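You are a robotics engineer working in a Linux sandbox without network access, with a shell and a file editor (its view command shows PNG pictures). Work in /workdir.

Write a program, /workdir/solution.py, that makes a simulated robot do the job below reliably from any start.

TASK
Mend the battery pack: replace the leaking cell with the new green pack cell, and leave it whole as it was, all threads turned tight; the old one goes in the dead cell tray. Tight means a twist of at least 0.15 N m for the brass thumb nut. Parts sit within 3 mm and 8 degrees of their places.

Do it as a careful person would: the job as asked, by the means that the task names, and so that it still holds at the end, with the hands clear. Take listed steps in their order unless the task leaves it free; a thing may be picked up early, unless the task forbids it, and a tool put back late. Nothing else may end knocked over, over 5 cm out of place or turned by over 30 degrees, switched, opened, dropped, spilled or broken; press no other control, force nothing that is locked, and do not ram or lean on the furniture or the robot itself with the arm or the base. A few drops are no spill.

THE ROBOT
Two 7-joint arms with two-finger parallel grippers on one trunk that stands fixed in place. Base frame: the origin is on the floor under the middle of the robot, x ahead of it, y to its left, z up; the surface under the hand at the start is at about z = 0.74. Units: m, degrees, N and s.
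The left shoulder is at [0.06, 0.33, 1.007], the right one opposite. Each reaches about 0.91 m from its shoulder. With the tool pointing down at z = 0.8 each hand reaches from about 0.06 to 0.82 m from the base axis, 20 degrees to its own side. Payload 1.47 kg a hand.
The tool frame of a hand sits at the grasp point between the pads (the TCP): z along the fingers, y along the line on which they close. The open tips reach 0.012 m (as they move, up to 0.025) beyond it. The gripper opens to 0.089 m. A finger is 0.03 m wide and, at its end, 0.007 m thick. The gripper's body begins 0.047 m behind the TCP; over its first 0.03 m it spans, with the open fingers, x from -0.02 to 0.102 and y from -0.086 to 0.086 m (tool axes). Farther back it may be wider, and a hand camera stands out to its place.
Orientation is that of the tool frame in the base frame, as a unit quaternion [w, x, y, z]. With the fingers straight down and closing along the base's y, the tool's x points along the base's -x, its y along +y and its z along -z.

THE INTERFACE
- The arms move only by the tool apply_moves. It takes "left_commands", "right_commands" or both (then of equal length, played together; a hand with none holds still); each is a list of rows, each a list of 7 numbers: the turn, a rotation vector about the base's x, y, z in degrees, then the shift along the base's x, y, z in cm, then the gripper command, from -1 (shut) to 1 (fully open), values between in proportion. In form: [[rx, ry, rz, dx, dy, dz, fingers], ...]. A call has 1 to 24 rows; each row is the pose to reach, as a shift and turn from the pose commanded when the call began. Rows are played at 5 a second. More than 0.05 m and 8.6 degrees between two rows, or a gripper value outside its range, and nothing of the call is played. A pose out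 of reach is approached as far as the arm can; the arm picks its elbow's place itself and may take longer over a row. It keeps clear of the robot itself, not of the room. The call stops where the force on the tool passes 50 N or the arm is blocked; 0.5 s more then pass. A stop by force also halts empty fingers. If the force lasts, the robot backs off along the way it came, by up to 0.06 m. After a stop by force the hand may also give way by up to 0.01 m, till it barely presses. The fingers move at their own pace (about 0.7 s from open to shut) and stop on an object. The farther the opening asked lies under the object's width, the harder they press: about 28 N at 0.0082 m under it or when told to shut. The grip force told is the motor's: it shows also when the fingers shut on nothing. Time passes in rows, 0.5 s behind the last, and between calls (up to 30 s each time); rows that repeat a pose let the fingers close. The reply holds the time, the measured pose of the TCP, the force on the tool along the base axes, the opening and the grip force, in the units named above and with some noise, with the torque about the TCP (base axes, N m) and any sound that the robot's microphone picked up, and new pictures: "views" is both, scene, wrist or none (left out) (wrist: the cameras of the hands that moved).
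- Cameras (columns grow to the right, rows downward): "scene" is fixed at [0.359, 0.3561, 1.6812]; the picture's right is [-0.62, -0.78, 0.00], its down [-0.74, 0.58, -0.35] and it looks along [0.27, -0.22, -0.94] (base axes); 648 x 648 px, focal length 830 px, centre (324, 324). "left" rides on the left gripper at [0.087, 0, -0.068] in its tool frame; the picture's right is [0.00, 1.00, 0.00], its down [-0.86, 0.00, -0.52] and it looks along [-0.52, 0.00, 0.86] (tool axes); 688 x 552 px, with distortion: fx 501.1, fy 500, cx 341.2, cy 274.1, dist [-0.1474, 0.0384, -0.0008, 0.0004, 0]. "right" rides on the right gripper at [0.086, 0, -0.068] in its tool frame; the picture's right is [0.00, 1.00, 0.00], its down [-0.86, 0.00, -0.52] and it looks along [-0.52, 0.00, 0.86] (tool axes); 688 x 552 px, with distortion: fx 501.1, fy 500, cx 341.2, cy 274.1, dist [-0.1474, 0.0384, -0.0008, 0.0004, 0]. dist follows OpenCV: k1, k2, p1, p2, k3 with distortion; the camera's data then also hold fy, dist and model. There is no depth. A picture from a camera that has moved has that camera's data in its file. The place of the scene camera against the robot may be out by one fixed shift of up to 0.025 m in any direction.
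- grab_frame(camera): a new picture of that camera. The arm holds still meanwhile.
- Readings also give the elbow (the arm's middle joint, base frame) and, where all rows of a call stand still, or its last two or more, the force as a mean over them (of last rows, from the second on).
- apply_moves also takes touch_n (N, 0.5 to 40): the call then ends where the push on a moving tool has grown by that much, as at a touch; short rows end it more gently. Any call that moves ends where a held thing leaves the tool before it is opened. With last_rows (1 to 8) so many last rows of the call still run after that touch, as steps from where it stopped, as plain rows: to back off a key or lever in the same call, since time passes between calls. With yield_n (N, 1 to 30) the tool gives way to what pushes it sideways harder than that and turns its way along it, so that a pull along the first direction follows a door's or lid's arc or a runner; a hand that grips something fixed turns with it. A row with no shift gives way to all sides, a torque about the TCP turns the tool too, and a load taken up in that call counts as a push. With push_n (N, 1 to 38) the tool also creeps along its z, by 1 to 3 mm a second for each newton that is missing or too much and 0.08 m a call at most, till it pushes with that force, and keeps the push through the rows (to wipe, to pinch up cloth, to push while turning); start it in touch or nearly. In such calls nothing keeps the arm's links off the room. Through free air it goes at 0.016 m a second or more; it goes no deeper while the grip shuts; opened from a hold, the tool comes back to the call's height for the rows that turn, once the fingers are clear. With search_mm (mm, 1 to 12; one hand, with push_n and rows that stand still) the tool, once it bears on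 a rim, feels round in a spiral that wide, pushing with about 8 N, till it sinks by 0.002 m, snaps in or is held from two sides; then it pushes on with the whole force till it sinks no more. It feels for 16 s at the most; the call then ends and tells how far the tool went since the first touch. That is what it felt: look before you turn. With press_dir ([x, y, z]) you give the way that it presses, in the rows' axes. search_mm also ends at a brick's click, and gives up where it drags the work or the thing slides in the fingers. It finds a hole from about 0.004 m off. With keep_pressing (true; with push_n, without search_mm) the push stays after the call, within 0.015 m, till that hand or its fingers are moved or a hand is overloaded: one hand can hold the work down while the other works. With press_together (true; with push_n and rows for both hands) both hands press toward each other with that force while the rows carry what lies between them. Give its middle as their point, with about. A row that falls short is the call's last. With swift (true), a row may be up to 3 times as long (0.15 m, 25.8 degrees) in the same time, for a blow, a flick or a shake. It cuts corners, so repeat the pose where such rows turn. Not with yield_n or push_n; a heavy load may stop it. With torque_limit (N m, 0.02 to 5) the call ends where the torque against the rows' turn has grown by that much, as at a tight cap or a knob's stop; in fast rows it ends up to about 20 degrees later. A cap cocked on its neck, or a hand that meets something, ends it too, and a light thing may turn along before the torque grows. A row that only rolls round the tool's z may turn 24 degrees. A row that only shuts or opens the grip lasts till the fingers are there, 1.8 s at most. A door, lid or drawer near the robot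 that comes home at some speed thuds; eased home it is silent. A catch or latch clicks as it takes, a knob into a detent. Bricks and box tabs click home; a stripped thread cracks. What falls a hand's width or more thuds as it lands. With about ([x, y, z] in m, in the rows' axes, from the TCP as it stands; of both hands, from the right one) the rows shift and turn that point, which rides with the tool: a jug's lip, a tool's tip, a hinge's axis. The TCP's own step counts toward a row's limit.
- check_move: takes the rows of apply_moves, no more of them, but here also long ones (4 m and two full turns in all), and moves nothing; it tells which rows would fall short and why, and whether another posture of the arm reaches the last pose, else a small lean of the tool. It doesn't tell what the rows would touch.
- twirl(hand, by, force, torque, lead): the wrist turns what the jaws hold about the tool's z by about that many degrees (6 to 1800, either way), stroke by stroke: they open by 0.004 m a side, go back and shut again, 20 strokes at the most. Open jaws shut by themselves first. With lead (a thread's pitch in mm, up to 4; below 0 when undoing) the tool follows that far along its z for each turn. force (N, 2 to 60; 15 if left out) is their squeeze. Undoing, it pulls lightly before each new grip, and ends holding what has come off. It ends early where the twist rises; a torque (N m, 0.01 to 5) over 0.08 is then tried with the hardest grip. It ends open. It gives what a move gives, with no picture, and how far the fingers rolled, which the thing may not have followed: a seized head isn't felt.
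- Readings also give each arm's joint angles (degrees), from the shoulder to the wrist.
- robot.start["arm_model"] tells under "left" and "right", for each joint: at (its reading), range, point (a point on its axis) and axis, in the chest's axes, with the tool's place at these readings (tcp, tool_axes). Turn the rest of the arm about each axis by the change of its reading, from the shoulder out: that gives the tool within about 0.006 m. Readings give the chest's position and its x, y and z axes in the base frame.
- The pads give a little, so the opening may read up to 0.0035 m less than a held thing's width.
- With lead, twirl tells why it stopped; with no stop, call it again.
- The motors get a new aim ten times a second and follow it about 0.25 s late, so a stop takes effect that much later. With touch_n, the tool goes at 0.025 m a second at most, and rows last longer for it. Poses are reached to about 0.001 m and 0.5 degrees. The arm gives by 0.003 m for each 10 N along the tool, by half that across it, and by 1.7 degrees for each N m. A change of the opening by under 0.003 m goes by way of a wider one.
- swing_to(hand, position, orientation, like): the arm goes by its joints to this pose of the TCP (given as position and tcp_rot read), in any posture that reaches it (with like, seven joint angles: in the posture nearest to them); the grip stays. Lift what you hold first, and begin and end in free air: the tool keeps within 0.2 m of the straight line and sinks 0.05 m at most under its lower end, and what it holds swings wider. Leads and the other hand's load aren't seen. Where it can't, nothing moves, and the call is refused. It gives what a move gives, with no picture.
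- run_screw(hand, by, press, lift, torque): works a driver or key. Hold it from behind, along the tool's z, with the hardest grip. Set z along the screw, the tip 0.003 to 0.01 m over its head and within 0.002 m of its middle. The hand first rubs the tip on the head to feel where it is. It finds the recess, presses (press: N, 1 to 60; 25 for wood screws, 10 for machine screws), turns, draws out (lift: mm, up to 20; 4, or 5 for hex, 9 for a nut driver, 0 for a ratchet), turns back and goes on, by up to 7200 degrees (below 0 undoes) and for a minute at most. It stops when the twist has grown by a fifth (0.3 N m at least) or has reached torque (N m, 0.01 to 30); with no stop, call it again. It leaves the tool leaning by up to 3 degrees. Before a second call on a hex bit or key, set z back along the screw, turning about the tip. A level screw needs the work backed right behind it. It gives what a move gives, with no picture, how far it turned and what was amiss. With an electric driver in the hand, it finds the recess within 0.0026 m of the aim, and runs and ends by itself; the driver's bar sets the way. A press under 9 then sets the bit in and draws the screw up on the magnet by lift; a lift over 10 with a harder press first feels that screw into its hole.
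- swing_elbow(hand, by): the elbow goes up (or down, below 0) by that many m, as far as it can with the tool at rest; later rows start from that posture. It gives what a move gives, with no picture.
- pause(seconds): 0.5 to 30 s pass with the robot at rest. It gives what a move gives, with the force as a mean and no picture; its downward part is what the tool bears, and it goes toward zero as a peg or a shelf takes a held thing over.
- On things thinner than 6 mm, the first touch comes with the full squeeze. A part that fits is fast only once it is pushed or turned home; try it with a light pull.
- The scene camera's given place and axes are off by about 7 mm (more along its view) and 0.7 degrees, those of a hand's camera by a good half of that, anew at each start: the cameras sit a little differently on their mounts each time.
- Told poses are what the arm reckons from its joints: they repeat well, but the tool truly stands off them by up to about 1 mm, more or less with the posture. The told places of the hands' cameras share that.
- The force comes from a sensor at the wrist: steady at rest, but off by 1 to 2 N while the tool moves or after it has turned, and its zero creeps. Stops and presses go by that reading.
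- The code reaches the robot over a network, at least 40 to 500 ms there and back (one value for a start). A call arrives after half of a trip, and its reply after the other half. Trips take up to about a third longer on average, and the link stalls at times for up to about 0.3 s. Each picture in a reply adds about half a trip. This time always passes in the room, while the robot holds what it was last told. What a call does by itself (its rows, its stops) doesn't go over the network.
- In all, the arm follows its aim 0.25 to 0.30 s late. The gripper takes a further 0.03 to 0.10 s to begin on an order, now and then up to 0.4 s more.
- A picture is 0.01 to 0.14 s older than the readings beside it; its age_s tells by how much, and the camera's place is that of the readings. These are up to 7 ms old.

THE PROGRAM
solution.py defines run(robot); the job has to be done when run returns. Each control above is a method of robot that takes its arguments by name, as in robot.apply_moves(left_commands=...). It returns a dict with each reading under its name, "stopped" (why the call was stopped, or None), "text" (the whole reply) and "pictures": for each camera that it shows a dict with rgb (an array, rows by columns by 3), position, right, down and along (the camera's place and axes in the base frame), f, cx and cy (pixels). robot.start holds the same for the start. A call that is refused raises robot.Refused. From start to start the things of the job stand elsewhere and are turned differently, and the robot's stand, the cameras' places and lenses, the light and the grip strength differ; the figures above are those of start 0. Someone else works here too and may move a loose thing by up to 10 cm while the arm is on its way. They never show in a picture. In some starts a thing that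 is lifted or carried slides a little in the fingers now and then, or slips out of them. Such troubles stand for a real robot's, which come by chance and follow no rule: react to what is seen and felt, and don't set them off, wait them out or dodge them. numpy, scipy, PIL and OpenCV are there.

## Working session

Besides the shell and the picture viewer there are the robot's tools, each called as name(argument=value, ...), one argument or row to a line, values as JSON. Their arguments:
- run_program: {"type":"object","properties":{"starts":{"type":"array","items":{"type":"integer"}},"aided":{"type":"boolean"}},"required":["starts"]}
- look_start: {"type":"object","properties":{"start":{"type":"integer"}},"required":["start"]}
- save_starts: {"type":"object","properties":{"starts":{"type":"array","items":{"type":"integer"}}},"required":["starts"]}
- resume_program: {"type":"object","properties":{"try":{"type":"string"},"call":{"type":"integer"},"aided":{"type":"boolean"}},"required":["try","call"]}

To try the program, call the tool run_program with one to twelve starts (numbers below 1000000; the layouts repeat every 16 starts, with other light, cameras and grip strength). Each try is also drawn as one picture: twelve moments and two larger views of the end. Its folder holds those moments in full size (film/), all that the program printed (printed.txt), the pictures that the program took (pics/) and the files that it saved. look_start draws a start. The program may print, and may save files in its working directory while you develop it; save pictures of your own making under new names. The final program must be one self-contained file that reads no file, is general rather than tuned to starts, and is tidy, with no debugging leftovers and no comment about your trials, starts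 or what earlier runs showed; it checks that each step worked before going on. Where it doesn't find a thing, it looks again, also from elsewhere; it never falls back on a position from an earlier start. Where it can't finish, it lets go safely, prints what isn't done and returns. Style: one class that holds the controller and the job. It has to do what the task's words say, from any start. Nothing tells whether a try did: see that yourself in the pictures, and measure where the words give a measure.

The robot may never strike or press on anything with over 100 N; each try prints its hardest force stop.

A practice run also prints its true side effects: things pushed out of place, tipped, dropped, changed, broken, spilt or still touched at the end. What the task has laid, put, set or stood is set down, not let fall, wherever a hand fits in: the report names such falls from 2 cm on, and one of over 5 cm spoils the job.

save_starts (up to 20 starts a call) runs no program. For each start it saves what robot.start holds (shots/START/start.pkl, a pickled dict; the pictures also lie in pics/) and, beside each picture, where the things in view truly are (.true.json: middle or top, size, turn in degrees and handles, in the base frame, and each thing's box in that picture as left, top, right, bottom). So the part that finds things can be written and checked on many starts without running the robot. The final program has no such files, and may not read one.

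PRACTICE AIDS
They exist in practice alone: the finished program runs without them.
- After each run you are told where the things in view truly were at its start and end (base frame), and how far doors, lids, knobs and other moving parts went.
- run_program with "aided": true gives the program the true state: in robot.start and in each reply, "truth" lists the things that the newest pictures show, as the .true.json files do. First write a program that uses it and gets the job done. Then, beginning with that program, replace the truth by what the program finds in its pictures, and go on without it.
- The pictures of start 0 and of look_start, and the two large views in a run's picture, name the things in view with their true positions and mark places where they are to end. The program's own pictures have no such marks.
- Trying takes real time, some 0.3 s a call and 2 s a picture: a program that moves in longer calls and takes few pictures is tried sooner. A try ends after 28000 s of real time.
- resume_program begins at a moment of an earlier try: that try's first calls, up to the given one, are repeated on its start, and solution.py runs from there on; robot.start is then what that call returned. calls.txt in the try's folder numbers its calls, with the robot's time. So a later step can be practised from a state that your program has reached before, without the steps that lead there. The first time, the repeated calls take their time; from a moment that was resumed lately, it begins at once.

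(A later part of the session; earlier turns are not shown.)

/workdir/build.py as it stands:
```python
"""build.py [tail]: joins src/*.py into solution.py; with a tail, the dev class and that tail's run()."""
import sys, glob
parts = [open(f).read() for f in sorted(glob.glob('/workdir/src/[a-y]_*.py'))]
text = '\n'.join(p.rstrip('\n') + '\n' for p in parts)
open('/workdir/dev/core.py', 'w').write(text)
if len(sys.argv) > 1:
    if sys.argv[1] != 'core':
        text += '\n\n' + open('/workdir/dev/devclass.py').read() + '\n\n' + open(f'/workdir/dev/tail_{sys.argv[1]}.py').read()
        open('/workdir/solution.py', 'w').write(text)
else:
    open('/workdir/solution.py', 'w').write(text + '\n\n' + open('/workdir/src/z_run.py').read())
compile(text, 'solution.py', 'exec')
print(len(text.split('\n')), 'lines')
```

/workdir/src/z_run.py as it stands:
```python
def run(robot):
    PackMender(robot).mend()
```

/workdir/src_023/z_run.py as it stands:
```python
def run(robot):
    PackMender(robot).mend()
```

```bash
cd /workdir; cat dev/devclass.py dev/tail_all.py dev/lg.sh dev/sub.py
```

```text
import pickle, time, traceback, os, sys, zlib


def fmt(pose):
    f = figures(pose)
    return f'[{f[0]:.4f} {f[1]:.4f} {f[2]:.4f} | {f[3]:.1f} {f[4]:.1f} {f[5]:.1f}]'


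DROPS, SHARE, CHANCE, SEED = 4, 0.7, 0.3, 0


class Dev(PackMender):
    def __init__(self, robot):
        if 'arm_model' not in robot.start:
            robot.start['arm_model'] = {'left': None}
            robot.start.setdefault('chest position', [0, 0, 1.0071])
        super().__init__(robot)
        self.log = open('log.txt', 'w', buffering=1)
        self.calls = 0
        self.shots = 0
        self.cpu = time.process_time()
        self.rng = np.random.default_rng(int(abs(np.sum(robot.start['right_joint angles']) * 1000 + np.sum(robot.start['left_joint angles']) * 77)) + SEED)
        self.drops = DROPS * (self.rng.random() < SHARE)
        self.fuse = None
        self.quiet = False

    def take(self, thing):
        super().take(thing)
        self.fuse = self.rng.uniform(0.025, 0.28) if self.drops > 0 and self.rng.random() < CHANCE else None

    def play(self, steps, side='left', **options):
        if self.held and self.fuse is not None and side == 'left' and not options:
            way = np.cumsum(norm(np.diff([(0, 0, 0)] + [shift for _, shift in steps], axis=0), axis=1))
            if way[-1] > self.fuse:
                at = int(np.argmax(way > self.fuse))
                rows = self.rows(steps, side)[:at + 3]
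                for row in rows[at:]:
                    row[6] = (self.held.width + 0.004) / FULL_OPENING * 2 - 1
                self.say('INJECT', self.held.name, fmt(self.pose(self.held)))
                self.drops, self.fuse = self.drops - 1, None
                self.call('apply_moves', left_commands=rows)
                return super().play([((0, 0, 0), (0, 0, 0))] * 3)
            self.fuse -= way[-1]
        return super().play(steps, side, **options)

    def locate(self, part, views):
        self.quiet, self.fits = True, []
        pose = super().locate(part, views)
        self.quiet = False
        best = sorted(self.fits, key=lambda fit: -fit.score)[:1]
        self.say(f'   locate {part.name} v{[v.number for v in views]}', 'None' if pose is None else fmt(pose @ frame(*part.middle)), len(self.fits),
                 [f'{fit.support:.2f}/{fit.seen:.2f}/{fit.score:.0f}' for fit in best], self.truth(part))
        self.fits = []
        return pose

    def truth(self, part):
        name = {'cover': 'battery pack cover', 'thumb nut': 'brass thumb nut', 'board': 'protection board', 'clamp bar': 'cell clamp bar', 'new cell': 'green pack cell'}.get(part.name, part.name)
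        return [(t['centre'], t['yaw'], t['tilt']) for t in self.reading.get('truth') or [] if t['name'] == name and 'centre' in t]

    def gauge(self, view):
        self.quiet, self.fits, before = True, [], self.held.place
        super().gauge(view)
        self.quiet = False
        self.say(f'   gauge {self.held.name} v{view.number} {fmt(self.held.place)} d{((self.held.place - before)[:3, 3] * 1000).round(1)} sup {self.fits[0].support:.2f} score {self.fits[0].score:.0f}/{max(f.score for f in self.fits[1:]):.0f}')
        self.fits = []

    def say(self, *words):
        print(*words, file=self.log)

    def who(self):
        names, f = [], sys._getframe(2)
        while f and len(names) < 5:
            if f.f_code.co_name not in ('call', 'play', '<genexpr>', '<listcomp>', 'run', 'snap', 'fit', 'persist', 'mend', 'wrapped', '<module>', '_run_code', '_run_module_as_main'):
                names.append(f.f_code.co_name)
            f = f.f_back
        return '<'.join(names[:4])

    def call(self, control, **arguments):
        spent = time.process_time() - self.cpu
        try:
            reply = super().call(control, **arguments)
        except self.robot.Refused as error:
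            self.say('REFUSED', control, error)
            raise
        self.cpu = time.process_time()
        self.calls += 1
        side = 'right' if 'right_commands' in arguments and 'left_commands' not in arguments else 'left'
        opts = {k: (len(v) if 'commands' in k else v) for k, v in arguments.items()}
        r = self.reading
        if control == 'check_move':
            self.say(f'{self.calls} check', reply['text'][:300].replace('\n', ' | '))
        elif control != 'grab_frame':
            self.say(f"{self.calls} t={r['time_s']} {self.who()} {control if control != 'apply_moves' else ''}{list(opts.values())} {side[0]}{fmt(self.hand(side))} F{r[side + '_force']} T{r[side + '_torque'][2]} w{r[side + '_grip_width']}"
                     + (f' sw{self.elbows([self.hand()])[0][0]:.0f}' if side == 'left' else '') + ' j' + ','.join(f'{a:.0f}' for a in r[side + '_joint angles']) + (f' cpu{spent:.1f}' if spent > 1 else '')
                     + (f" HEARD {reply['heard']}" if reply.get('heard') else '') + (f" STOP {reply['stopped'][:(30 if 'asked' in reply['stopped'] else 200)]}" if reply.get('stopped') else ''))
        return reply

    def snap(self):
        view = super().snap()
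        self.shots += 1
        view.number = self.shots
        meta = {k: v for k, v in vars(view).items() if k not in ('rgb', 'mixes')}
        meta.update(truth=self.reading.get('truth'), hand=self.hand(), call=self.calls, state=self.state(small=True))
        os.makedirs('v', exist_ok=True)
        pickle.dump(meta, open(f'v/{self.shots:03d}.pkl', 'wb'))
        cv2.imwrite(f'v/{self.shots:03d}.png', view.rgb[..., ::-1].astype(np.uint8))
        self.say(f'{self.calls} VIEW {self.shots} {self.who()}')
        return view

    def fit(self, things, views, slack, *args, **options):
        before = self.pose(things[0]) if things[0].on else None
        result = super().fit(things, views, slack, *args, **options)
        if self.quiet:
            self.fits.append(result)
            return result
        self.say(f"   fit {things[0].name}({things[0].on}) v{[v.number for v in views]} {fmt(result.pose)} sup {result.support:.2f} seen {result.seen:.2f}",
                 '' if before is None else 'd ' + fmt(inv(before) @ result.pose))
        return result

    def state(self, small=False):
        skip = ('robot', 'log', 'cpu', 'reading', 'calls', 'shots') + (('room', 'ground', 'views') if small else ())
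        return zlib.compress(pickle.dumps({k: v for k, v in vars(self).items() if k not in skip}))

    def persist(self, label, step):
        self.number = getattr(self, 'number', -1) + 1
        if self.number < self.first:
            return True
        if self.number > self.last:
            raise SystemExit
        self.say(f'== STEP {self.number} {label} call {self.calls} t={self.reading["time_s"]}')
        open(f'state{self.number:02d}_{self.calls}.bin', 'wb').write(self.state())

        def wrapped():
            try:
                step()
            except RuntimeError as error:
                self.say('TROUBLE', error)
                raise
        return super().persist(label, wrapped)

    def recover(self):
        try:
            super().recover()
        except RuntimeError as error:
            self.say('TROUBLE in recover', error)
            raise

    def carve(self, views):
        super().carve(views)
        self.say(f'   wall {self.wall:.3f} ground {self.ground.sum() * MAP_CELL ** 2:.3f}')

    def touch_top(self, part, force):
        height = super().touch_top(part, force)
        self.say(f'   top of {part.name}: {height * 1000:.2f} mm')
        return height

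    def release(self, on):
        if on == 'pack':
            self.say(f'   gap of {self.held.name}: {self.gap(self.held) * 1000:.2f} mm')
        super().release(on)

    def share(self, *args):
        share = super().share(*args)
        self.say(f'   share {share:.2f}')
        return share

    def calibrate(self, near, far):
        super().calibrate(near, far)
        self.say('   mount', fmt(self.mount), 'table', self.table)

    def choose(self, poses, merits):
        pose = super().choose(poses, merits)
        self.say('   chose', fmt(pose), np.sort(merits)[::-1][:4].round(4))
        return pose


def go(robot, last=99, resume=None):
    d = Dev(robot)
    d.first, d.last = 0, last
    if resume:
        vars(d).update(pickle.loads(zlib.decompress(open(resume, 'rb').read())))
        name = os.path.basename(resume)
        d.first, d.last, d.number, d.calls = int(name[5:7]), last, -1, int(name[8:-4])
    try:
        d.mend()
    except SystemExit:
        pass
    except Exception:
        d.say(traceback.format_exc()); print(traceback.format_exc())
    d.say('== END', d.reading['time_s'], 'cpu', time.process_time())
def run(robot):
    go(robot)
#!/bin/bash
# lg.sh run from to : compact log between two call numbers
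awk -v a=$2 -v b=$3 '{ if ($1 ~ /^[0-9]+$/) n=$1; if (n>=a && n<=b) print }' /workdir/runs/$1/log.txt | grep -v "check time\|every row is in reach" | sed -E 's/ T[-0-9.e]+ / /; s/<go//; s/ t=[0-9.]+//; s/stopped in row ([0-9]+) \((left|right) hand\):?/r\1/; s/(\.[0-9]{4})[0-9]+/\1/g' | cut -c1-${4:-170}
def sub(p, *pairs):
    p='/workdir/src/'+p if not p.startswith('/') else p
    s=open(p).read()
    for a,b in pairs:
        assert s.count(a)==1, (p,a,s.count(a))
        s=s.replace(a,b)
    open(p,'w').write(s)


def swap(p, name, text):
    import re
    s=open('/workdir/src/'+p).read()
    m=re.search(r'    def '+name+r'\(.*?(?=\n    def |\n    # |\Z)',s,re.S); assert m,name
    s=s[:m.start()]+text.strip('\n')+'\n'+s[m.end():] if text else s[:m.start()]+s[m.end()+1:]
    open('/workdir/src/'+p,'w').write(s)
```

```bash
cd /workdir; python build.py all
```

```text
1654 lines
```

run_program(
  starts=[0,1,2,4,5,7,8,10,12,13,14,15],
  aided=true,
)

```text
start 0: the program ran to its end; ended at 987 s after 438 calls; force stops 0; side effects: pack nut0 on the floor; picture: runs/024_start0/film.png
truly, at the start (base frame, m): battery pack base middle [0.539, 0.198, 0.776], turned -110.0 degrees; battery pack cover middle [0.539, 0.198, 0.789], turned -110.0 degrees; green pack cell middle [0.57, 0.024, 0.749], turned -68.0 degrees; brass thumb nut middle [0.56, 0.258, 0.809], turned -110.0 degrees; brass thumb nut middle [0.517, 0.138, 0.809], turned -110.0 degrees; dead cell tray top [0.656, 0.395, 0.744], turned 90.0 degrees; battery box switch middle [0.686, -0.119, 0.827], turned to -12.0 degrees (shut -12.0, open 12.0); yellow rig plug middle [0.569, -0.094, 0.745], turned 90.0 degrees; yellow banana lead middle [0.458, -0.12, 0.742]; yellow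 rig plug middle [0.569, -0.146, 0.745], turned 90.0 degrees; battery box middle [0.716, -0.12, 0.782], turned -90.0 degrees; black rig plug middle [0.577, -0.204, 0.745], turned 90.0 degrees; black banana lead middle [0.466, -0.23, 0.742]; black rig plug middle [0.577, -0.256, 0.745], turned 90.0 degrees; ammeter middle [0.716, -0.252, 0.802], turned -90.0 degrees; spare cell holder middle [0.666, 0.27, 0.749], turned -90.0 degrees
truly, at the end (base frame, m): battery pack base middle [0.539, 0.198, 0.776], turned -110.0 degrees; battery pack cover middle [0.539, 0.198, 0.789], turned -110.0 degrees; green pack cell middle [0.57, 0.024, 0.749], turned -68.0 degrees; brass thumb nut middle [0.278, 0.269, 0.011], turned -98.0 degrees; dead cell tray top [0.656, 0.395, 0.744], turned 90.0 degrees; black banana lead middle [0.466, -0.23, 0.742]; red rig plug middle [0.573, -0.315, 0.745], turned 90.0 degrees; black rig plug middle [0.577, -0.256, 0.745], turned 90.0 degrees; black rig plug middle [0.577, -0.204, 0.745], turned 90.0 degrees; dead cell tray middle [0.656, 0.395, 0.752], turned -90.0 degrees; yellow banana lead middle [0.458, -0.12, 0.742]; converter middle [0.716, -0.408, 0.787], turned -90.0 degrees; ammeter middle [0.716, -0.252, 0.802], turned -90.0 degrees; spare cell holder middle [0.666, 0.27, 0.749], turned -90.0 degrees; yellow rig plug middle [0.569, -0.146, 0.745], turned 90.0 degrees; battery box switch middle [0.686, -0.119, 0.827], turned to -12.0 degrees (shut -12.0, open 12.0)
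truly, parts that move: battery box switch turns from -12 (shut) to 12 (open) degrees: -12 at the start, -12 to -12 on the way, -12 at the end
Trying to take off the thumb nut: the thumb nut slipped out of the fingers
Trying to take off the thumb nut: the thumb nut is nowhere to be seen
Trying to take off the thumb nut: the thumb nut is nowhere to be seen
Trying to take off the thumb nut: the thumb nut is nowhere to be seen
Trying to take off the thumb nut: the thumb nut is nowhere to be seen
Trying to take off the thumb nut: the thumb nut is nowhere to be seen
Trying to take off the thumb nut: the thumb nut is nowhere to be seen
Trying to take off the thumb nut: the thumb nut is nowhere to be seen
Not done: take off the thumb nut, take off the thumb nut, take off the cover, take off the board, take off the clamp bar, take off the clamp bar, find the leaking cell, put the leaking cell in the tray, fit the new cell, fit the clamp bar, fit the clamp bar, fit the board, fit the cover, tighten the thumb nut, tighten the thumb nut, tighten the thumb nut, push the pack back, draw the hands back

start 1: the program ran to its end; ended at 624 s after 414 calls; force stops 0; side effects: none; picture: runs/024_start1/film.png
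truly, at the start (base frame, m): battery pack base middle [0.553, 0.197, 0.776], turned -121.0 degrees; battery pack cover middle [0.553, 0.197, 0.789], turned -121.0 degrees; green pack cell middle [0.554, 0.044, 0.749], turned -82.0 degrees; brass thumb nut middle [0.586, 0.252, 0.809], turned -121.0 degrees; brass thumb nut middle [0.52, 0.142, 0.809], turned -121.0 degrees; dead cell tray top [0.706, 0.395, 0.744], turned 90.0 degrees; yellow banana lead middle [0.508, -0.12, 0.742]; yellow rig plug middle [0.619, -0.094, 0.745], turned 90.0 degrees; battery box switch middle [0.736, -0.119, 0.827], turned to -12.0 degrees (shut -12.0, open 12.0); yellow rig plug middle [0.619, -0.146, 0.745], turned 90.0 degrees; black banana lead middle [0.516, -0.23, 0.742]; black rig plug middle [0.627, -0.204, 0.745], turned 90.0 degrees; dead cell tray middle [0.706, 0.395, 0.752], turned -90.0 degrees; spare cell holder middle [0.716, 0.27, 0.749], turned -90.0 degrees
truly, at the end (base frame, m): battery pack base middle [0.553, 0.196, 0.776], turned -120.0 degrees; battery pack cover middle [0.511, 0.382, 0.773], turned -165.0 degrees; green pack cell middle [0.524, 0.212, 0.761], turned -120.0 degrees; green pack cell middle [0.554, 0.044, 0.749], turned -82.0 degrees; green pack cell middle [0.581, 0.179, 0.761], turned -120.0 degrees; cell clamp bar middle [0.562, 0.212, 0.776], turned -120.0 degrees; cell clamp bar middle [0.543, 0.179, 0.776], turned -120.0 degrees; protection board middle [0.553, 0.196, 0.787], turned -120.0 degrees; brass thumb nut middle [0.661, 0.172, 0.747], turned -120.0 degrees; brass thumb nut middle [0.681, 0.122, 0.747], turned 0.0 degrees; leaking cell middle [0.553, 0.196, 0.761], turned -120.0 degrees; dead cell tray top [0.706, 0.395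, 0.744], turned 90.0 degrees; spare cell holder middle [0.716, 0.27, 0.749], turned -90.0 degrees; dead cell tray middle [0.706, 0.395, 0.752], turned -90.0 degrees; yellow banana lead middle [0.508, -0.12, 0.742]; yellow rig plug middle [0.619, -0.094, 0.745], turned 90.0 degrees
truly, parts that move: battery box switch turns from -12 (shut) to 12 (open) degrees: -12 at the start, -12 to -12 on the way, -12 at the end
Trying to take off the cover: the cover slipped out of the fingers
Trying to take off the board: the right hand fell short of its goal
Trying to take off the board: the right hand fell short of its goal
Trying to take off the board: the right hand fell short of its goal
Trying to take off the board: the right hand fell short of its goal
Trying to take off the board: the right hand fell short of its goal
Trying to take off the board: the right hand fell short of its goal
Trying to take off the board: the right hand fell short of its goal
Trying to take off the board: the right hand fell short of its goal
Trying to let go: the right hand fell short of its goal
Trying to let go: the right hand fell short of its goal
Trying to let go: the right hand fell short of its goal
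Trying to let go: the right hand fell short of its goal
Trying to let go: the right hand fell short of its goal
Trying to let go: the right hand fell short of its goal
Trying to let go: the right hand fell short of its goal
Trying to let go: the right hand fell short of its goal
Not done: take off the board, take off the clamp bar, take off the clamp bar, find the leaking cell, put the leaking cell in the tray, fit the new cell, fit the clamp bar, fit the clamp bar, fit the board, fit the cover, tighten the thumb nut, tighten the thumb nut, tighten the thumb nut, push the pack back, draw the hands back

start 2: the program ran to its end; ended at 2264 s after 1177 calls; force stops 4, the hardest at 69 N; side effects: dead tray was pushed out of place; pack spare holder was pushed out of place; picture: runs/024_start2/film.png
truly, at the start (base frame, m): battery pack base middle [0.459, 0.239, 0.776], turned -100.0 degrees; battery pack cover middle [0.459, 0.239, 0.789], turned -100.0 degrees; green pack cell middle [0.581, 0.16, 0.749], turned -85.0 degrees; brass thumb nut middle [0.471, 0.302, 0.809], turned -100.0 degrees; brass thumb nut middle [0.448, 0.176, 0.809], turned -100.0 degrees; dead cell tray top [0.606, 0.445, 0.744], turned 90.0 degrees; yellow banana lead middle [0.408, -0.07, 0.742]; yellow rig plug middle [0.519, -0.044, 0.745], turned 90.0 degrees; battery box switch middle [0.636, -0.069, 0.827], turned to -12.0 degrees (shut -12.0, open 12.0); yellow rig plug middle [0.519, -0.096, 0.745], turned 90.0 degrees; black banana lead middle [0.416, -0.18, 0.742]; black rig plug middle [0.527, -0.154, 0.745], turned 90.0 degrees; battery box middle [0.666, -0.07, 0.782], turned -90.0 degrees; black rig plug middle [0.527, -0.206, 0.745],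 turned 90.0 degrees; dead cell tray middle [0.606, 0.445, 0.752], turned -90.0 degrees; ammeter middle [0.666, -0.202, 0.802], turned -90.0 degrees
truly, at the end (base frame, m): battery pack base middle [0.461, 0.241, 0.776], turned -99.0 degrees; battery pack cover middle [0.461, 0.24, 0.789], turned -100.0 degrees; brass thumb nut middle [0.472, 0.304, 0.809], turned 88.0 degrees; brass thumb nut middle [0.451, 0.178, 0.809], turned 35.0 degrees; leaking cell middle [0.614, 0.486, 0.753], turned 90.0 degrees; dead cell tray top [0.604, 0.501, 0.744], turned 91.0 degrees; spare cell holder middle [0.636, 0.397, 0.749], turned -89.0 degrees; yellow rig plug middle [0.519, -0.044, 0.745], turned 90.0 degrees; dead cell tray middle [0.604, 0.501, 0.752], turned -89.0 degrees; battery pack leaflet middle [0.81, 0.28, 0.873], turned -87.0 degrees; black banana lead middle [0.416, -0.18, 0.742]; black rig plug middle [0.527, -0.206, 0.745], turned 90.0 degrees; converter middle [0.666, -0.358, 0.787], turned -90.0 degrees; yellow banana lead middle [0.408, -0.07, 0.742]; battery box switch middle [0.636, -0.069, 0.827], turned to -12.0 degrees (shut -12.0, open 12.0); ammeter middle [0.666, -0.202, 0.802], turned -90.0 degrees
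truly, parts that move: battery box switch turns from -12 (shut) to 12 (open) degrees: -12 at the start, -12 to -12 on the way, -12 at the end
Trying to take off the clamp bar: the clamp bar does not come off
Trying to take off the clamp bar: the clamp bar slipped out of the fingers
Trying to fit the new cell: the new cell slipped out of the fingers
Trying to fit the clamp bar: something is in the way of the clamp bar
Trying to fit the clamp bar: something is in the way of the clamp bar
Trying to fit the clamp bar: something is in the way of the clamp bar
Trying to fit the clamp bar: something is in the way of the clamp bar
Trying to fit the clamp bar: something is in the way of the clamp bar
Trying to fit the board: the board is not where it was
Trying to tighten the thumb nut: the thumb nut slipped out of the fingers
Trying to tighten the thumb nut: the thumb nut slipped out of the fingers
Trying to tighten the thumb nut: the pack is not where it was
Trying to tighten the thumb nut: stopped in row 2 (left hand): the force on the tool passed its limit at 64 N (the readings are from after the stop); the commanded pose is now the measured one
Trying to tighten the thumb nut: stopped in row 2 (left hand): the force on the tool passed its limit at 69 N (the readings are from after the stop); the commanded pose is now the measured one
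Trying to tighten the thumb nut: stopped in row 5 (left hand): the force on the tool passed its limit at 50 N (the readings are from after the stop); the commanded pose is now the measured one
Trying to tighten the thumb nut: stopped in row 2 (left hand): the force on the tool passed its limit at 68 N (the readings are from after the stop); the commanded pose is now the measured one
Trying to tighten the thumb nut: the thumb nut does not come off
Trying to tighten the thumb nut: the fingers missed the thumb nut
The pack is mended.

start 4: the program ran to its end; ended at 2007 s after 1033 calls; force stops 0; side effects: none; picture: runs/024_start4/film.png
truly, at the start (base frame, m): battery pack base middle [0.437, 0.313, 0.776], turned -91.0 degrees; battery pack cover middle [0.437, 0.313, 0.789], turned -91.0 degrees; green pack cell middle [0.613, 0.268, 0.749], turned 105.0 degrees; brass thumb nut middle [0.439, 0.377, 0.809], turned -91.0 degrees; brass thumb nut middle [0.436, 0.249, 0.809], turned -91.0 degrees; dead cell tray top [0.606, 0.495, 0.744], turned 90.0 degrees; yellow banana lead middle [0.408, -0.02, 0.742]; yellow rig plug middle [0.519, 0.006, 0.745], turned 90.0 degrees; battery box switch middle [0.636, -0.019, 0.827], turned to -12.0 degrees (shut -12.0, open 12.0); yellow rig plug middle [0.519, -0.046, 0.745], turned 90.0 degrees; black banana lead middle [0.416, -0.13, 0.742]; black rig plug middle [0.527, -0.104, 0.745], turned 90.0 degrees; dead cell tray middle [0.606, 0.495, 0.752], turned -90.0 degrees; black rig plug middle [0.527, -0.156, 0.745], turned 90.0 degrees; spare cell holder middle [0.616, 0.37, 0.749], turned -90.0 degrees; battery box middle [0.666, -0.02, 0.782], turned -90.0 degrees
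truly, at the end (base frame, m): battery pack base middle [0.431, 0.322, 0.776], turned -90.0 degrees; battery pack cover middle [0.432, 0.321, 0.789], turned -90.0 degrees; brass thumb nut middle [0.431, 0.386, 0.809], turned 19.0 degrees; brass thumb nut middle [0.432, 0.258, 0.809], turned 29.0 degrees; leaking cell middle [0.607, 0.48, 0.753], turned 90.0 degrees; spare cell holder middle [0.616, 0.37, 0.749], turned -90.0 degrees; dead cell tray middle [0.606, 0.495, 0.752], turned -90.0 degrees; converter middle [0.666, -0.308, 0.787], turned -90.0 degrees; load box middle [0.666, -0.468, 0.789], turned -90.0 degrees; black rig plug middle [0.527, -0.156, 0.745], turned 90.0 degrees; black banana lead middle [0.416, -0.13, 0.742]; ammeter middle [0.666, -0.152, 0.802], turned -90.0 degrees; black rig plug middle [0.527, -0.104, 0.745], turned 90.0 degrees; battery pack leaflet middle [0.843, 0.288, 0.873], turned -91.0 degrees; yellow rig plug middle [0.519, 0.006, 0.745], turned 90.0 degrees
truly, parts that move: battery box switch turns from -12 (shut) to 12 (open) degrees: -12 at the start, -12 to -12 on the way, -12 at the end
Trying to take off the cover: the cover slipped out of the fingers
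Trying to take off the cover: the cover slipped out of the fingers
Trying to take off the clamp bar: the clamp bar slipped out of the fingers
Trying to put the leaking cell in the tray: the leaking cell slipped out of the fingers
Trying to fit the new cell: the new cell is not where it was
Trying to fit the new cell: the new cell is not where it was
Trying to fit the new cell: something is in the way of the new cell
Trying to fit the new cell: something is in the way of the new cell
Trying to fit the new cell: something is in the way of the new cell
Trying to fit the new cell: something is in the way of the new cell
Trying to fit the new cell: the new cell slipped out of the fingers
Trying to fit the cover: the cover does not come off
The pack is mended.

start 5: the program ran to its end; ended at 1186 s after 570 calls; force stops 0; side effects: none; picture: runs/024_start5/film.png
truly, at the start (base frame, m): battery pack base middle [0.536, 0.157, 0.776], turned -71.0 degrees; battery pack cover middle [0.536, 0.157, 0.789], turned -71.0 degrees; green pack cell middle [0.734, 0.218, 0.752], turned -68.0 degrees; brass thumb nut middle [0.516, 0.217, 0.809], turned -71.0 degrees; brass thumb nut middle [0.557, 0.096, 0.809], turned -71.0 degrees; dead cell tray top [0.706, 0.445, 0.744], turned 90.0 degrees; yellow banana lead middle [0.508, -0.07, 0.742]; black banana lead middle [0.516, -0.18, 0.742]; yellow rig plug middle [0.619, -0.044, 0.745], turned 90.0 degrees; yellow rig plug middle [0.619, -0.096, 0.745], turned 90.0 degrees; black rig plug middle [0.627, -0.154, 0.745], turned 90.0 degrees; battery box switch middle [0.736, -0.069, 0.827], turned to -12.0 degrees (shut -12.0, open 12.0); black rig plug middle [0.627, -0.206, 0.745], turned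 90.0 degrees
truly, at the end (base frame, m): battery pack base middle [0.533, 0.147, 0.776], turned -66.0 degrees; battery pack cover middle [0.5, 0.343, 0.773], turned -75.0 degrees; green pack cell middle [0.503, 0.134, 0.761], turned -66.0 degrees; green pack cell middle [0.533, 0.147, 0.761], turned -67.0 degrees; green pack cell middle [0.563, 0.16, 0.761], turned -66.0 degrees; cell clamp bar middle [0.427, 0.17, 0.745], turned 13.0 degrees; cell clamp bar middle [0.631, 0.352, 0.745], turned 15.0 degrees; protection board middle [0.654, 0.043, 0.75], turned -165.0 degrees; brass thumb nut middle [0.673, 0.103, 0.747], turned 61.0 degrees; brass thumb nut middle [0.68, 0.313, 0.747], turned 165.0 degrees; leaking cell middle [0.704, 0.429, 0.753], turned 90.0 degrees; dead cell tray top [0.706, 0.445, 0.744], turned 90.0 degrees; yellow banana lead middle [0.508, -0.07, 0.742]; spare cell holder middle [0.686, 0.214, 0.749], turned -113.0 degrees; yellow rig plug middle [0.619, -0.044, 0.745], turned 90.0 degrees; yellow rig plug middle [0.619, -0.096, 0.745], turned 90.0 degrees
truly, parts that move: battery box switch turns from -12 (shut) to 12 (open) degrees: -12 at the start, -12 to -12 on the way, -12 at the end
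Trying to take off the clamp bar: the clamp bar slipped out of the fingers
Trying to take off the clamp bar: the clamp bar slipped out of the fingers
Trying to fit the clamp bar: something is in the way of the clamp bar
Trying to fit the clamp bar: something is in the way of the clamp bar
Trying to fit the clamp bar: something is in the way of the clamp bar
Trying to fit the clamp bar: something is in the way of the clamp bar
Trying to fit the clamp bar: something is in the way of the clamp bar
Trying to fit the clamp bar: something is in the way of the clamp bar
Trying to fit the clamp bar: something is in the way of the clamp bar
Trying to fit the clamp bar: something is in the way of the clamp bar
Not done: fit the clamp bar, fit the clamp bar, fit the board, fit the cover, tighten the thumb nut, tighten the thumb nut, tighten the thumb nut, push the pack back, draw the hands back

start 7: the program ran to its end; ended at 1527 s after 782 calls; force stops 0; side effects: none; picture: runs/024_start7/film.png
truly, at the start (base frame, m): battery pack base middle [0.488, 0.126, 0.776], turned -109.0 degrees; battery pack cover middle [0.488, 0.126, 0.789], turned -109.0 degrees; green pack cell middle [0.662, 0.376, 0.749], turned -146.0 degrees; brass thumb nut middle [0.509, 0.187, 0.809], turned -109.0 degrees; brass thumb nut middle [0.467, 0.066, 0.809], turned -109.0 degrees; dead cell tray top [0.556, 0.445, 0.744], turned 90.0 degrees; dead cell tray middle [0.556, 0.445, 0.752], turned -90.0 degrees; spare cell holder middle [0.566, 0.32, 0.749], turned -90.0 degrees; battery box switch middle [0.586, -0.069, 0.827], turned to -12.0 degrees (shut -12.0, open 12.0); yellow banana lead middle [0.358, -0.07, 0.742]; yellow rig plug middle [0.469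, -0.044, 0.745], turned 90.0 degrees; yellow rig plug middle [0.469, -0.096, 0.745], turned 90.0 degrees; black rig plug middle [0.477, -0.154, 0.745], turned 90.0 degrees; black banana lead middle [0.366, -0.18, 0.742]; battery box middle [0.616, -0.07, 0.782], turned -90.0 degrees; black rig plug middle [0.477, -0.206, 0.745], turned 90.0 degrees
truly, at the end (base frame, m): battery pack base middle [0.478, 0.123, 0.776], turned -107.0 degrees; battery pack cover middle [0.479, 0.123, 0.789], turned -107.0 degrees; brass thumb nut middle [0.497, 0.184, 0.809], turned -2.0 degrees; brass thumb nut middle [0.46, 0.061, 0.809], turned 11.0 degrees; leaking cell middle [0.553, 0.431, 0.753], turned 90.0 degrees; dead cell tray top [0.556, 0.445, 0.744], turned 90.0 degrees; spare cell holder middle [0.56, 0.319, 0.749], turned -96.0 degrees; battery box switch middle [0.586, -0.069, 0.827], turned to -12.0 degrees (shut -12.0, open 12.0); yellow rig plug middle [0.469, -0.044, 0.745], turned 90.0 degrees; battery box middle [0.616, -0.07, 0.782], turned -90.0 degrees; dead cell tray middle [0.556, 0.445, 0.752], turned -90.0 degrees; red rig plug middle [0.473, -0.265, 0.745], turned 90.0 degrees; converter middle [0.616, -0.358, 0.787], turned -90.0 degrees; battery pack leaflet middle [0.822, 0.212, 0.873], turned -91.0 degrees; yellow rig plug middle [0.469, -0.096, 0.745], turned 90.0 degrees; yellow banana lead middle [0.358, -0.07, 0.742]
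truly, parts that move: battery box switch turns from -12 (shut) to 12 (open) degrees: -12 at the start, -12 to -12 on the way, -12 at the end
Trying to take off the thumb nut: the thumb nut slipped out of the fingers
Trying to take off the board: the board slipped out of the fingers
Trying to take off the clamp bar: the clamp bar slipped out of the fingers
Trying to fit the new cell: the new cell slipped out of the fingers
The pack is mended.

start 8: the program ran to its end; ended at 1918 s after 958 calls; force stops 0; side effects: none; picture: runs/024_start8/film.png
truly, at the start (base frame, m): battery pack base middle [0.632, 0.18, 0.776], turned -61.0 degrees; battery pack cover middle [0.632, 0.18, 0.789], turned -61.0 degrees; green pack cell middle [0.363, 0.14, 0.749], turned -64.0 degrees; brass thumb nut middle [0.602, 0.236, 0.809], turned -61.0 degrees; brass thumb nut middle [0.663, 0.124, 0.809], turned -61.0 degrees; dead cell tray top [0.606, 0.495, 0.744], turned 90.0 degrees; battery box switch middle [0.636, -0.019, 0.827], turned to -12.0 degrees (shut -12.0, open 12.0); yellow rig plug middle [0.519, -0.046, 0.745], turned 90.0 degrees; yellow rig plug middle [0.519, 0.006, 0.745], turned 90.0 degrees; yellow banana lead middle [0.408, -0.02, 0.742]; black rig plug middle [0.527, -0.104, 0.745], turned 90.0 degrees; black banana lead middle [0.416, -0.13, 0.742]; black rig plug middle [0.527, -0.156, 0.745], turned 90.0 degrees; battery box middle [0.666, -0.02, 0.782], turned -90.0 degrees; ammeter middle [0.666, -0.152, 0.802], turned -90.0 degrees; red rig plug middle [0.523, -0.215, 0.745], turned 90.0 degrees
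truly, at the end (base frame, m): battery pack base middle [0.633, 0.187, 0.776], turned -60.0 degrees; battery pack cover middle [0.634, 0.187, 0.789], turned -60.0 degrees; brass thumb nut middle [0.601, 0.242, 0.809], turned -141.0 degrees; brass thumb nut middle [0.665, 0.132, 0.809], turned -15.0 degrees; leaking cell middle [0.607, 0.489, 0.753], turned -89.0 degrees; dead cell tray top [0.606, 0.495, 0.744], turned 90.0 degrees; spare cell holder middle [0.616, 0.37, 0.749], turned -90.0 degrees; battery pack leaflet middle [0.856, 0.257, 0.873], turned -88.0 degrees; battery box switch middle [0.636, -0.019, 0.827], turned to -12.0 degrees (shut -12.0, open 12.0); battery box middle [0.666, -0.02, 0.782], turned -90.0 degrees; dead cell tray middle [0.606, 0.495, 0.752], turned -90.0 degrees; yellow rig plug middle [0.519, 0.006, 0.745], turned 90.0 degrees; yellow rig plug middle [0.519, -0.046, 0.745], turned 90.0 degrees; converter middle [0.666, -0.308, 0.787], turned -90.0 degrees; load box middle [0.666, -0.468, 0.789], turned -90.0 degrees; yellow banana lead middle [0.408, -0.02, 0.742]
truly, parts that move: battery box switch turns from -12 (shut) to 12 (open) degrees: -12 at the start, -12 to -12 on the way, -12 at the end
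Trying to take off the thumb nut: the thumb nut slipped out of the fingers
Trying to take off the clamp bar: the clamp bar slipped out of the fingers
Trying to fit the clamp bar: the clamp bar slipped out of the fingers
Trying to fit the clamp bar: the clamp bar slipped out of the fingers
Trying to tighten the thumb nut: the thumb nut does not go into its place
The pack is mended.

start 10: the program ran to its end; ended at 1543 s after 753 calls; force stops 0; side effects: none; picture: runs/024_start10/film.png
truly, at the start (base frame, m): battery pack base middle [0.63, 0.212, 0.776], turned -107.0 degrees; battery pack cover middle [0.63, 0.212, 0.789], turned -107.0 degrees; green pack cell middle [0.718, 0.523, 0.749], turned -163.0 degrees; brass thumb nut middle [0.649, 0.274, 0.809], turned -107.0 degrees; brass thumb nut middle [0.612, 0.151, 0.809], turned -107.0 degrees; dead cell tray top [0.822, 0.213, 0.744], turned 173.0 degrees; yellow banana lead middle [0.558, -0.02, 0.742]; black banana lead middle [0.566, -0.13, 0.742]; yellow rig plug middle [0.669, -0.046, 0.745], turned 90.0 degrees; yellow rig plug middle [0.669, 0.006, 0.745], turned 90.0 degrees; black rig plug middle [0.677, -0.104, 0.745], turned 90.0 degrees; black rig plug middle [0.677, -0.156, 0.745], turned 90.0 degrees
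truly, at the end (base frame, m): battery pack base middle [0.628, 0.211, 0.776], turned -108.0 degrees; battery pack cover middle [0.629, 0.212, 0.789], turned -108.0 degrees; brass thumb nut middle [0.648, 0.272, 0.809], turned -92.0 degrees; brass thumb nut middle [0.608, 0.15, 0.809], turned 51.0 degrees; leaking cell middle [0.808, 0.214, 0.753], turned 173.0 degrees; dead cell tray top [0.822, 0.213, 0.744], turned 173.0 degrees; spare cell holder middle [0.766, 0.37, 0.749], turned -90.0 degrees; dead cell tray middle [0.822, 0.213, 0.752], turned -7.0 degrees; yellow rig plug middle [0.669, 0.006, 0.745], turned 90.0 degrees; battery box switch middle [0.786, -0.019, 0.827], turned to -12.0 degrees (shut -12.0, open 12.0); yellow banana lead middle [0.558, -0.02, 0.742]; battery box middle [0.816, -0.02, 0.782], turned -90.0 degrees; yellow rig plug middle [0.669, -0.046, 0.745], turned 90.0 degrees; battery pack leaflet middle [1.013, 0.262, 0.873], turned -87.0 degrees; black banana lead middle [0.566, -0.13, 0.742]; black rig plug middle [0.677, -0.104, 0.745], turned 90.0 degrees
truly, parts that move: battery box switch turns from -12 (shut) to 12 (open) degrees: -12 at the start, -12 to -12 on the way, -12 at the end
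Trying to put the leaking cell in the tray: the right hand fell short of its goal
The pack is mended.

start 12: the program ran to its end; ended at 1663 s after 819 calls; force stops 0; side effects: none; picture: runs/024_start12/film.png
truly, at the start (base frame, m): battery pack base middle [0.556, 0.08, 0.776], turned -103.0 degrees; battery pack cover middle [0.556, 0.08, 0.789], turned -103.0 degrees; green pack cell middle [0.499, 0.313, 0.749], turned 48.0 degrees; brass thumb nut middle [0.571, 0.142, 0.809], turned -103.0 degrees; brass thumb nut middle [0.541, 0.018, 0.809], turned -103.0 degrees; dead cell tray top [0.656, 0.445, 0.744], turned 90.0 degrees; yellow banana lead middle [0.458, -0.07, 0.742]; black banana lead middle [0.466, -0.18, 0.742]; yellow rig plug middle [0.569, -0.096, 0.745], turned 90.0 degrees; battery box switch middle [0.686, -0.069, 0.827], turned to -12.0 degrees (shut -12.0, open 12.0); yellow rig plug middle [0.569, -0.044, 0.745], turned 90.0 degrees; dead cell tray middle [0.656, 0.445, 0.752], turned -90.0 degrees; black rig plug middle [0.577, -0.154, 0.745], turned 90.0 degrees; spare cell holder middle [0.666, 0.32, 0.749], turned -90.0 degrees; black rig plug middle [0.577, -0.206, 0.745], turned 90.0 degrees; red rig plug middle [0.573, -0.265, 0.745], turned 90.0 degrees
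truly, at the end (base frame, m): battery pack base middle [0.553, 0.087, 0.776], turned -104.0 degrees; battery pack cover middle [0.554, 0.085, 0.789], turned -104.0 degrees; brass thumb nut middle [0.569, 0.149, 0.809], turned -1.0 degrees; brass thumb nut middle [0.537, 0.025, 0.809], turned 92.0 degrees; leaking cell middle [0.654, 0.431, 0.753], turned 90.0 degrees; dead cell tray top [0.656, 0.445, 0.744], turned 90.0 degrees; battery box switch middle [0.686, -0.069, 0.827], turned to -12.0 degrees (shut -12.0, open 12.0); yellow rig plug middle [0.569, -0.044, 0.745], turned 90.0 degrees; spare cell holder middle [0.666, 0.32, 0.749], turned -90.0 degrees; battery pack leaflet middle [0.83, 0.244, 0.873], turned -86.0 degrees; battery box middle [0.716, -0.07, 0.782], turned -90.0 degrees; yellow rig plug middle [0.569, -0.096, 0.745], turned 90.0 degrees; yellow banana lead middle [0.458, -0.07, 0.742]; black rig plug middle [0.577, -0.154, 0.745], turned 90.0 degrees; red rig plug middle [0.573, -0.265, 0.745], turned 90.0 degrees; dead cell tray middle [0.656, 0.445, 0.752], turned -90.0 degrees
truly, parts that move: battery box switch turns from -12 (shut) to 12 (open) degrees: -12 at the start, -12 to -12 on the way, -12 at the end
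Trying to take off the thumb nut: the thumb nut slipped out of the fingers
Trying to take off the clamp bar: the clamp bar slipped out of the fingers
Trying to take off the clamp bar: the clamp bar slipped out of the fingers
Trying to take off the clamp bar: the clamp bar slipped out of the fingers
Trying to fit the board: the board is not where it was
The pack is mended.

start 13: the program ran to its end; ended at 1771 s after 939 calls; force stops 0; side effects: none; picture: runs/024_start13/film.png
truly, at the start (base frame, m): battery pack base middle [0.498, 0.053, 0.776], turned -112.0 degrees; battery pack cover middle [0.498, 0.053, 0.789], turned -112.0 degrees; green pack cell middle [0.656, 0.1, 0.749], turned -98.0 degrees; brass thumb nut middle [0.523, 0.113, 0.809], turned -112.0 degrees; brass thumb nut middle [0.474, -0.006, 0.809], turned -112.0 degrees; dead cell tray top [0.656, 0.395, 0.744], turned 90.0 degrees; yellow banana lead middle [0.458, -0.12, 0.742]; dead cell tray middle [0.656, 0.395, 0.752], turned -90.0 degrees; black banana lead middle [0.466, -0.23, 0.742]; spare cell holder middle [0.666, 0.27, 0.749], turned -90.0 degrees; yellow rig plug middle [0.569, -0.094, 0.745], turned 90.0 degrees; yellow rig plug middle [0.569, -0.146, 0.745], turned 90.0 degrees; battery box switch middle [0.686, -0.119, 0.827], turned to -12.0 degrees (shut -12.0, open 12.0); black rig plug middle [0.577, -0.204, 0.745], turned 90.0 degrees; black rig plug middle [0.577, -0.256, 0.745], turned 90.0 degrees; red rig plug middle [0.573, -0.315, 0.745], turned 90.0 degrees
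truly, at the end (base frame, m): battery pack base middle [0.489, 0.048, 0.776], turned -112.0 degrees; battery pack cover middle [0.49, 0.047, 0.789], turned -112.0 degrees; brass thumb nut middle [0.513, 0.108, 0.809], turned -96.0 degrees; brass thumb nut middle [0.466, -0.011, 0.809], turned 83.0 degrees; leaking cell middle [0.656, 0.38, 0.753], turned 90.0 degrees; dead cell tray top [0.656, 0.395, 0.744], turned 90.0 degrees; yellow rig plug middle [0.569, -0.094, 0.745], turned 90.0 degrees; spare cell holder middle [0.666, 0.27, 0.749], turned -90.0 degrees; yellow banana lead middle [0.458, -0.12, 0.742]; battery box switch middle [0.686, -0.119, 0.827], turned to -12.0 degrees (shut -12.0, open 12.0); yellow rig plug middle [0.569, -0.146, 0.745], turned 90.0 degrees; battery box middle [0.716, -0.12, 0.782], turned -90.0 degrees; black banana lead middle [0.466, -0.23, 0.742]; red rig plug middle [0.573, -0.315, 0.745], turned 90.0 degrees; black rig plug middle [0.577, -0.256, 0.745], turned 90.0 degrees; battery pack leaflet middle [0.857, 0.208, 0.873], turned -83.0 degrees
truly, parts that move: battery box switch turns from -12 (shut) to 12 (open) degrees: -12 at the start, -12 to -12 on the way, -12 at the end
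Trying to take off the clamp bar: the clamp bar slipped out of the fingers
Trying to take off the clamp bar: something is in the way of the clamp bar
Trying to take off the clamp bar: something is in the way of the clamp bar
Trying to take off the clamp bar: something is in the way of the clamp bar
Trying to take off the clamp bar: the clamp bar slipped out of the fingers
Trying to fit the clamp bar: something is in the way of the clamp bar
Trying to fit the clamp bar: something is in the way of the clamp bar
Trying to fit the clamp bar: something is in the way of the clamp bar
Trying to fit the board: the board slipped out of the fingers
The pack is mended.

start 14: the program ran to its end; ended at 259 s after 145 calls; force stops 0; side effects: none; picture: runs/024_start14/film.png
truly, at the start (base frame, m): battery pack base middle [0.423, 0.2, 0.776], turned -132.0 degrees; battery pack cover middle [0.423, 0.2, 0.789], turned -132.0 degrees; green pack cell middle [0.689, 0.297, 0.749], turned -114.0 degrees; brass thumb nut middle [0.466, 0.248, 0.809], turned -132.0 degrees; brass thumb nut middle [0.38, 0.153, 0.809], turned -132.0 degrees; dead cell tray top [0.606, 0.445, 0.744], turned 90.0 degrees; yellow rig plug middle [0.519, -0.044, 0.745], turned 90.0 degrees; battery box switch middle [0.636, -0.069, 0.827], turned to -12.0 degrees (shut -12.0, open 12.0); yellow banana lead middle [0.408, -0.07, 0.742]; yellow rig plug middle [0.519, -0.096, 0.745], turned 90.0 degrees; battery box middle [0.666, -0.07, 0.782], turned -90.0 degrees; black rig plug middle [0.527, -0.154, 0.745], turned 90.0 degrees; black banana lead middle [0.416, -0.18, 0.742]; spare cell holder middle [0.616, 0.32, 0.749], turned -90.0 degrees; black rig plug middle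 [0.527, -0.206, 0.745], turned 90.0 degrees; ammeter middle [0.666, -0.202, 0.802], turned -90.0 degrees
truly, at the end (base frame, m): battery pack base middle [0.423, 0.199, 0.776], turned -133.0 degrees; battery pack cover middle [0.423, 0.199, 0.789], turned -133.0 degrees; green pack cell middle [0.689, 0.297, 0.749], turned -114.0 degrees; brass thumb nut middle [0.495, 0.232, 0.809], turned -7.0 degrees; brass thumb nut middle [0.379, 0.152, 0.809], turned -133.0 degrees; dead cell tray top [0.606, 0.445, 0.744], turned 90.0 degrees; spare cell holder middle [0.616, 0.32, 0.749], turned -90.0 degrees; dead cell tray middle [0.606, 0.445, 0.752], turned -90.0 degrees; yellow rig plug middle [0.519, -0.044, 0.745], turned 90.0 degrees; red rig plug middle [0.523, -0.265, 0.745], turned 90.0 degrees; battery box switch middle [0.636, -0.069, 0.827], turned to -12.0 degrees (shut -12.0, open 12.0); battery pack leaflet middle [0.855, 0.197, 0.873], turned -91.0 degrees; black banana lead middle [0.416, -0.18, 0.742]; black rig plug middle [0.527, -0.206, 0.745], turned 90.0 degrees; converter middle [0.666, -0.358, 0.787], turned -90.0 degrees; yellow banana lead middle [0.408, -0.07, 0.742]
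truly, parts that move: battery box switch turns from -12 (shut) to 12 (open) degrees: -12 at the start, -12 to -12 on the way, -12 at the end
Trying to take off the thumb nut: stopped in row 6 (left hand): the arm was blocked (forearm on something outside); the commanded pose is now the measured one
Trying to take off the thumb nut: stopped in row 3 (left hand): the arm was blocked (forearm on something outside); the commanded pose is now the measured one
Trying to take off the thumb nut: stopped in row 5 (left hand): the arm was blocked (forearm on something outside); the commanded pose is now the measured one
Trying to take off the thumb nut: stopped in row 3 (left hand): the arm was blocked (forearm on something outside); the commanded pose is now the measured one
Trying to take off the thumb nut: stopped in row 4 (left hand): the arm was blocked (forearm on something outside); the commanded pose is now the measured one
Trying to take off the thumb nut: stopped in row 5 (left hand): the arm was blocked (forearm on something outside); the commanded pose is now the measured one
Trying to take off the thumb nut: stopped in row 2 (left hand): the arm was blocked; the commanded pose is now the measured one
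Trying to take off the thumb nut: the thumb nut slipped out of the fingers
Not done: take off the thumb nut, take off the thumb nut, take off the cover, take off the board, take off the clamp bar, take off the clamp bar, find the leaking cell, put the leaking cell in the tray, fit the new cell, fit the clamp bar, fit the clamp bar, fit the board, fit the cover, tighten the thumb nut, tighten the thumb nut, tighten the thumb nut, push the pack back, draw the hands back

start 15: the program ran to its end; ended at 1535 s after 671 calls; force stops 0; side effects: none; picture: runs/024_start15/film.png
truly, at the start (base frame, m): battery pack base middle [0.515, 0.077, 0.776], turned -130.0 degrees; battery pack cover middle [0.515, 0.077, 0.789], turned -130.0 degrees; green pack cell middle [0.631, 0.222, 0.749], turned 1.0 degrees; brass thumb nut middle [0.556, 0.126, 0.809], turned -130.0 degrees; brass thumb nut middle [0.474, 0.028, 0.809], turned -130.0 degrees; dead cell tray top [0.556, 0.395, 0.744], turned 90.0 degrees; battery box switch middle [0.586, -0.119, 0.827], turned to -12.0 degrees (shut -12.0, open 12.0); yellow rig plug middle [0.469, -0.094, 0.745], turned 90.0 degrees; yellow banana lead middle [0.358, -0.12, 0.742]; yellow rig plug middle [0.469, -0.146, 0.745], turned 90.0 degrees; battery box middle [0.616, -0.12, 0.782], turned -90.0 degrees; black rig plug middle [0.477, -0.204, 0.745], turned 90.0 degrees; black banana lead middle [0.366, -0.23, 0.742]; dead cell tray middle [0.556, 0.395, 0.752], turned -90.0 degrees; spare cell holder middle [0.566, 0.27, 0.749], turned -90.0 degrees; black rig plug middle [0.477, -0.256, 0.745], turned 90.0 degrees
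truly, at the end (base frame, m): battery pack base middle [0.508, 0.082, 0.776], turned -135.0 degrees; battery pack cover middle [0.509, 0.081, 0.789], turned -135.0 degrees; brass thumb nut middle [0.554, 0.127, 0.809], turned -35.0 degrees; brass thumb nut middle [0.463, 0.037, 0.809], turned -20.0 degrees; leaking cell middle [0.558, 0.382, 0.753], turned 90.0 degrees; dead cell tray top [0.556, 0.395, 0.744], turned 90.0 degrees; spare cell holder middle [0.566, 0.27, 0.749], turned -90.0 degrees; battery box switch middle [0.586, -0.119, 0.827], turned to -12.0 degrees (shut -12.0, open 12.0); battery pack leaflet middle [0.811, 0.163, 0.873], turned -91.0 degrees; battery box middle [0.616, -0.12, 0.782], turned -90.0 degrees; yellow rig plug middle [0.469, -0.094, 0.745], turned 90.0 degrees; red rig plug middle [0.473, -0.315, 0.745], turned 90.0 degrees; dead cell tray middle [0.556, 0.395, 0.752], turned -90.0 degrees; black rig plug middle [0.477, -0.256, 0.745], turned 90.0 degrees; converter middle [0.616, -0.408, 0.787], turned -90.0 degrees; ammeter middle [0.616, -0.252, 0.802], turned -90.0 degrees
truly, parts that move: battery box switch turns from -12 (shut) to 12 (open) degrees: -12 at the start, -12 to -12 on the way, -12 at the end
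The pack is mended.
```

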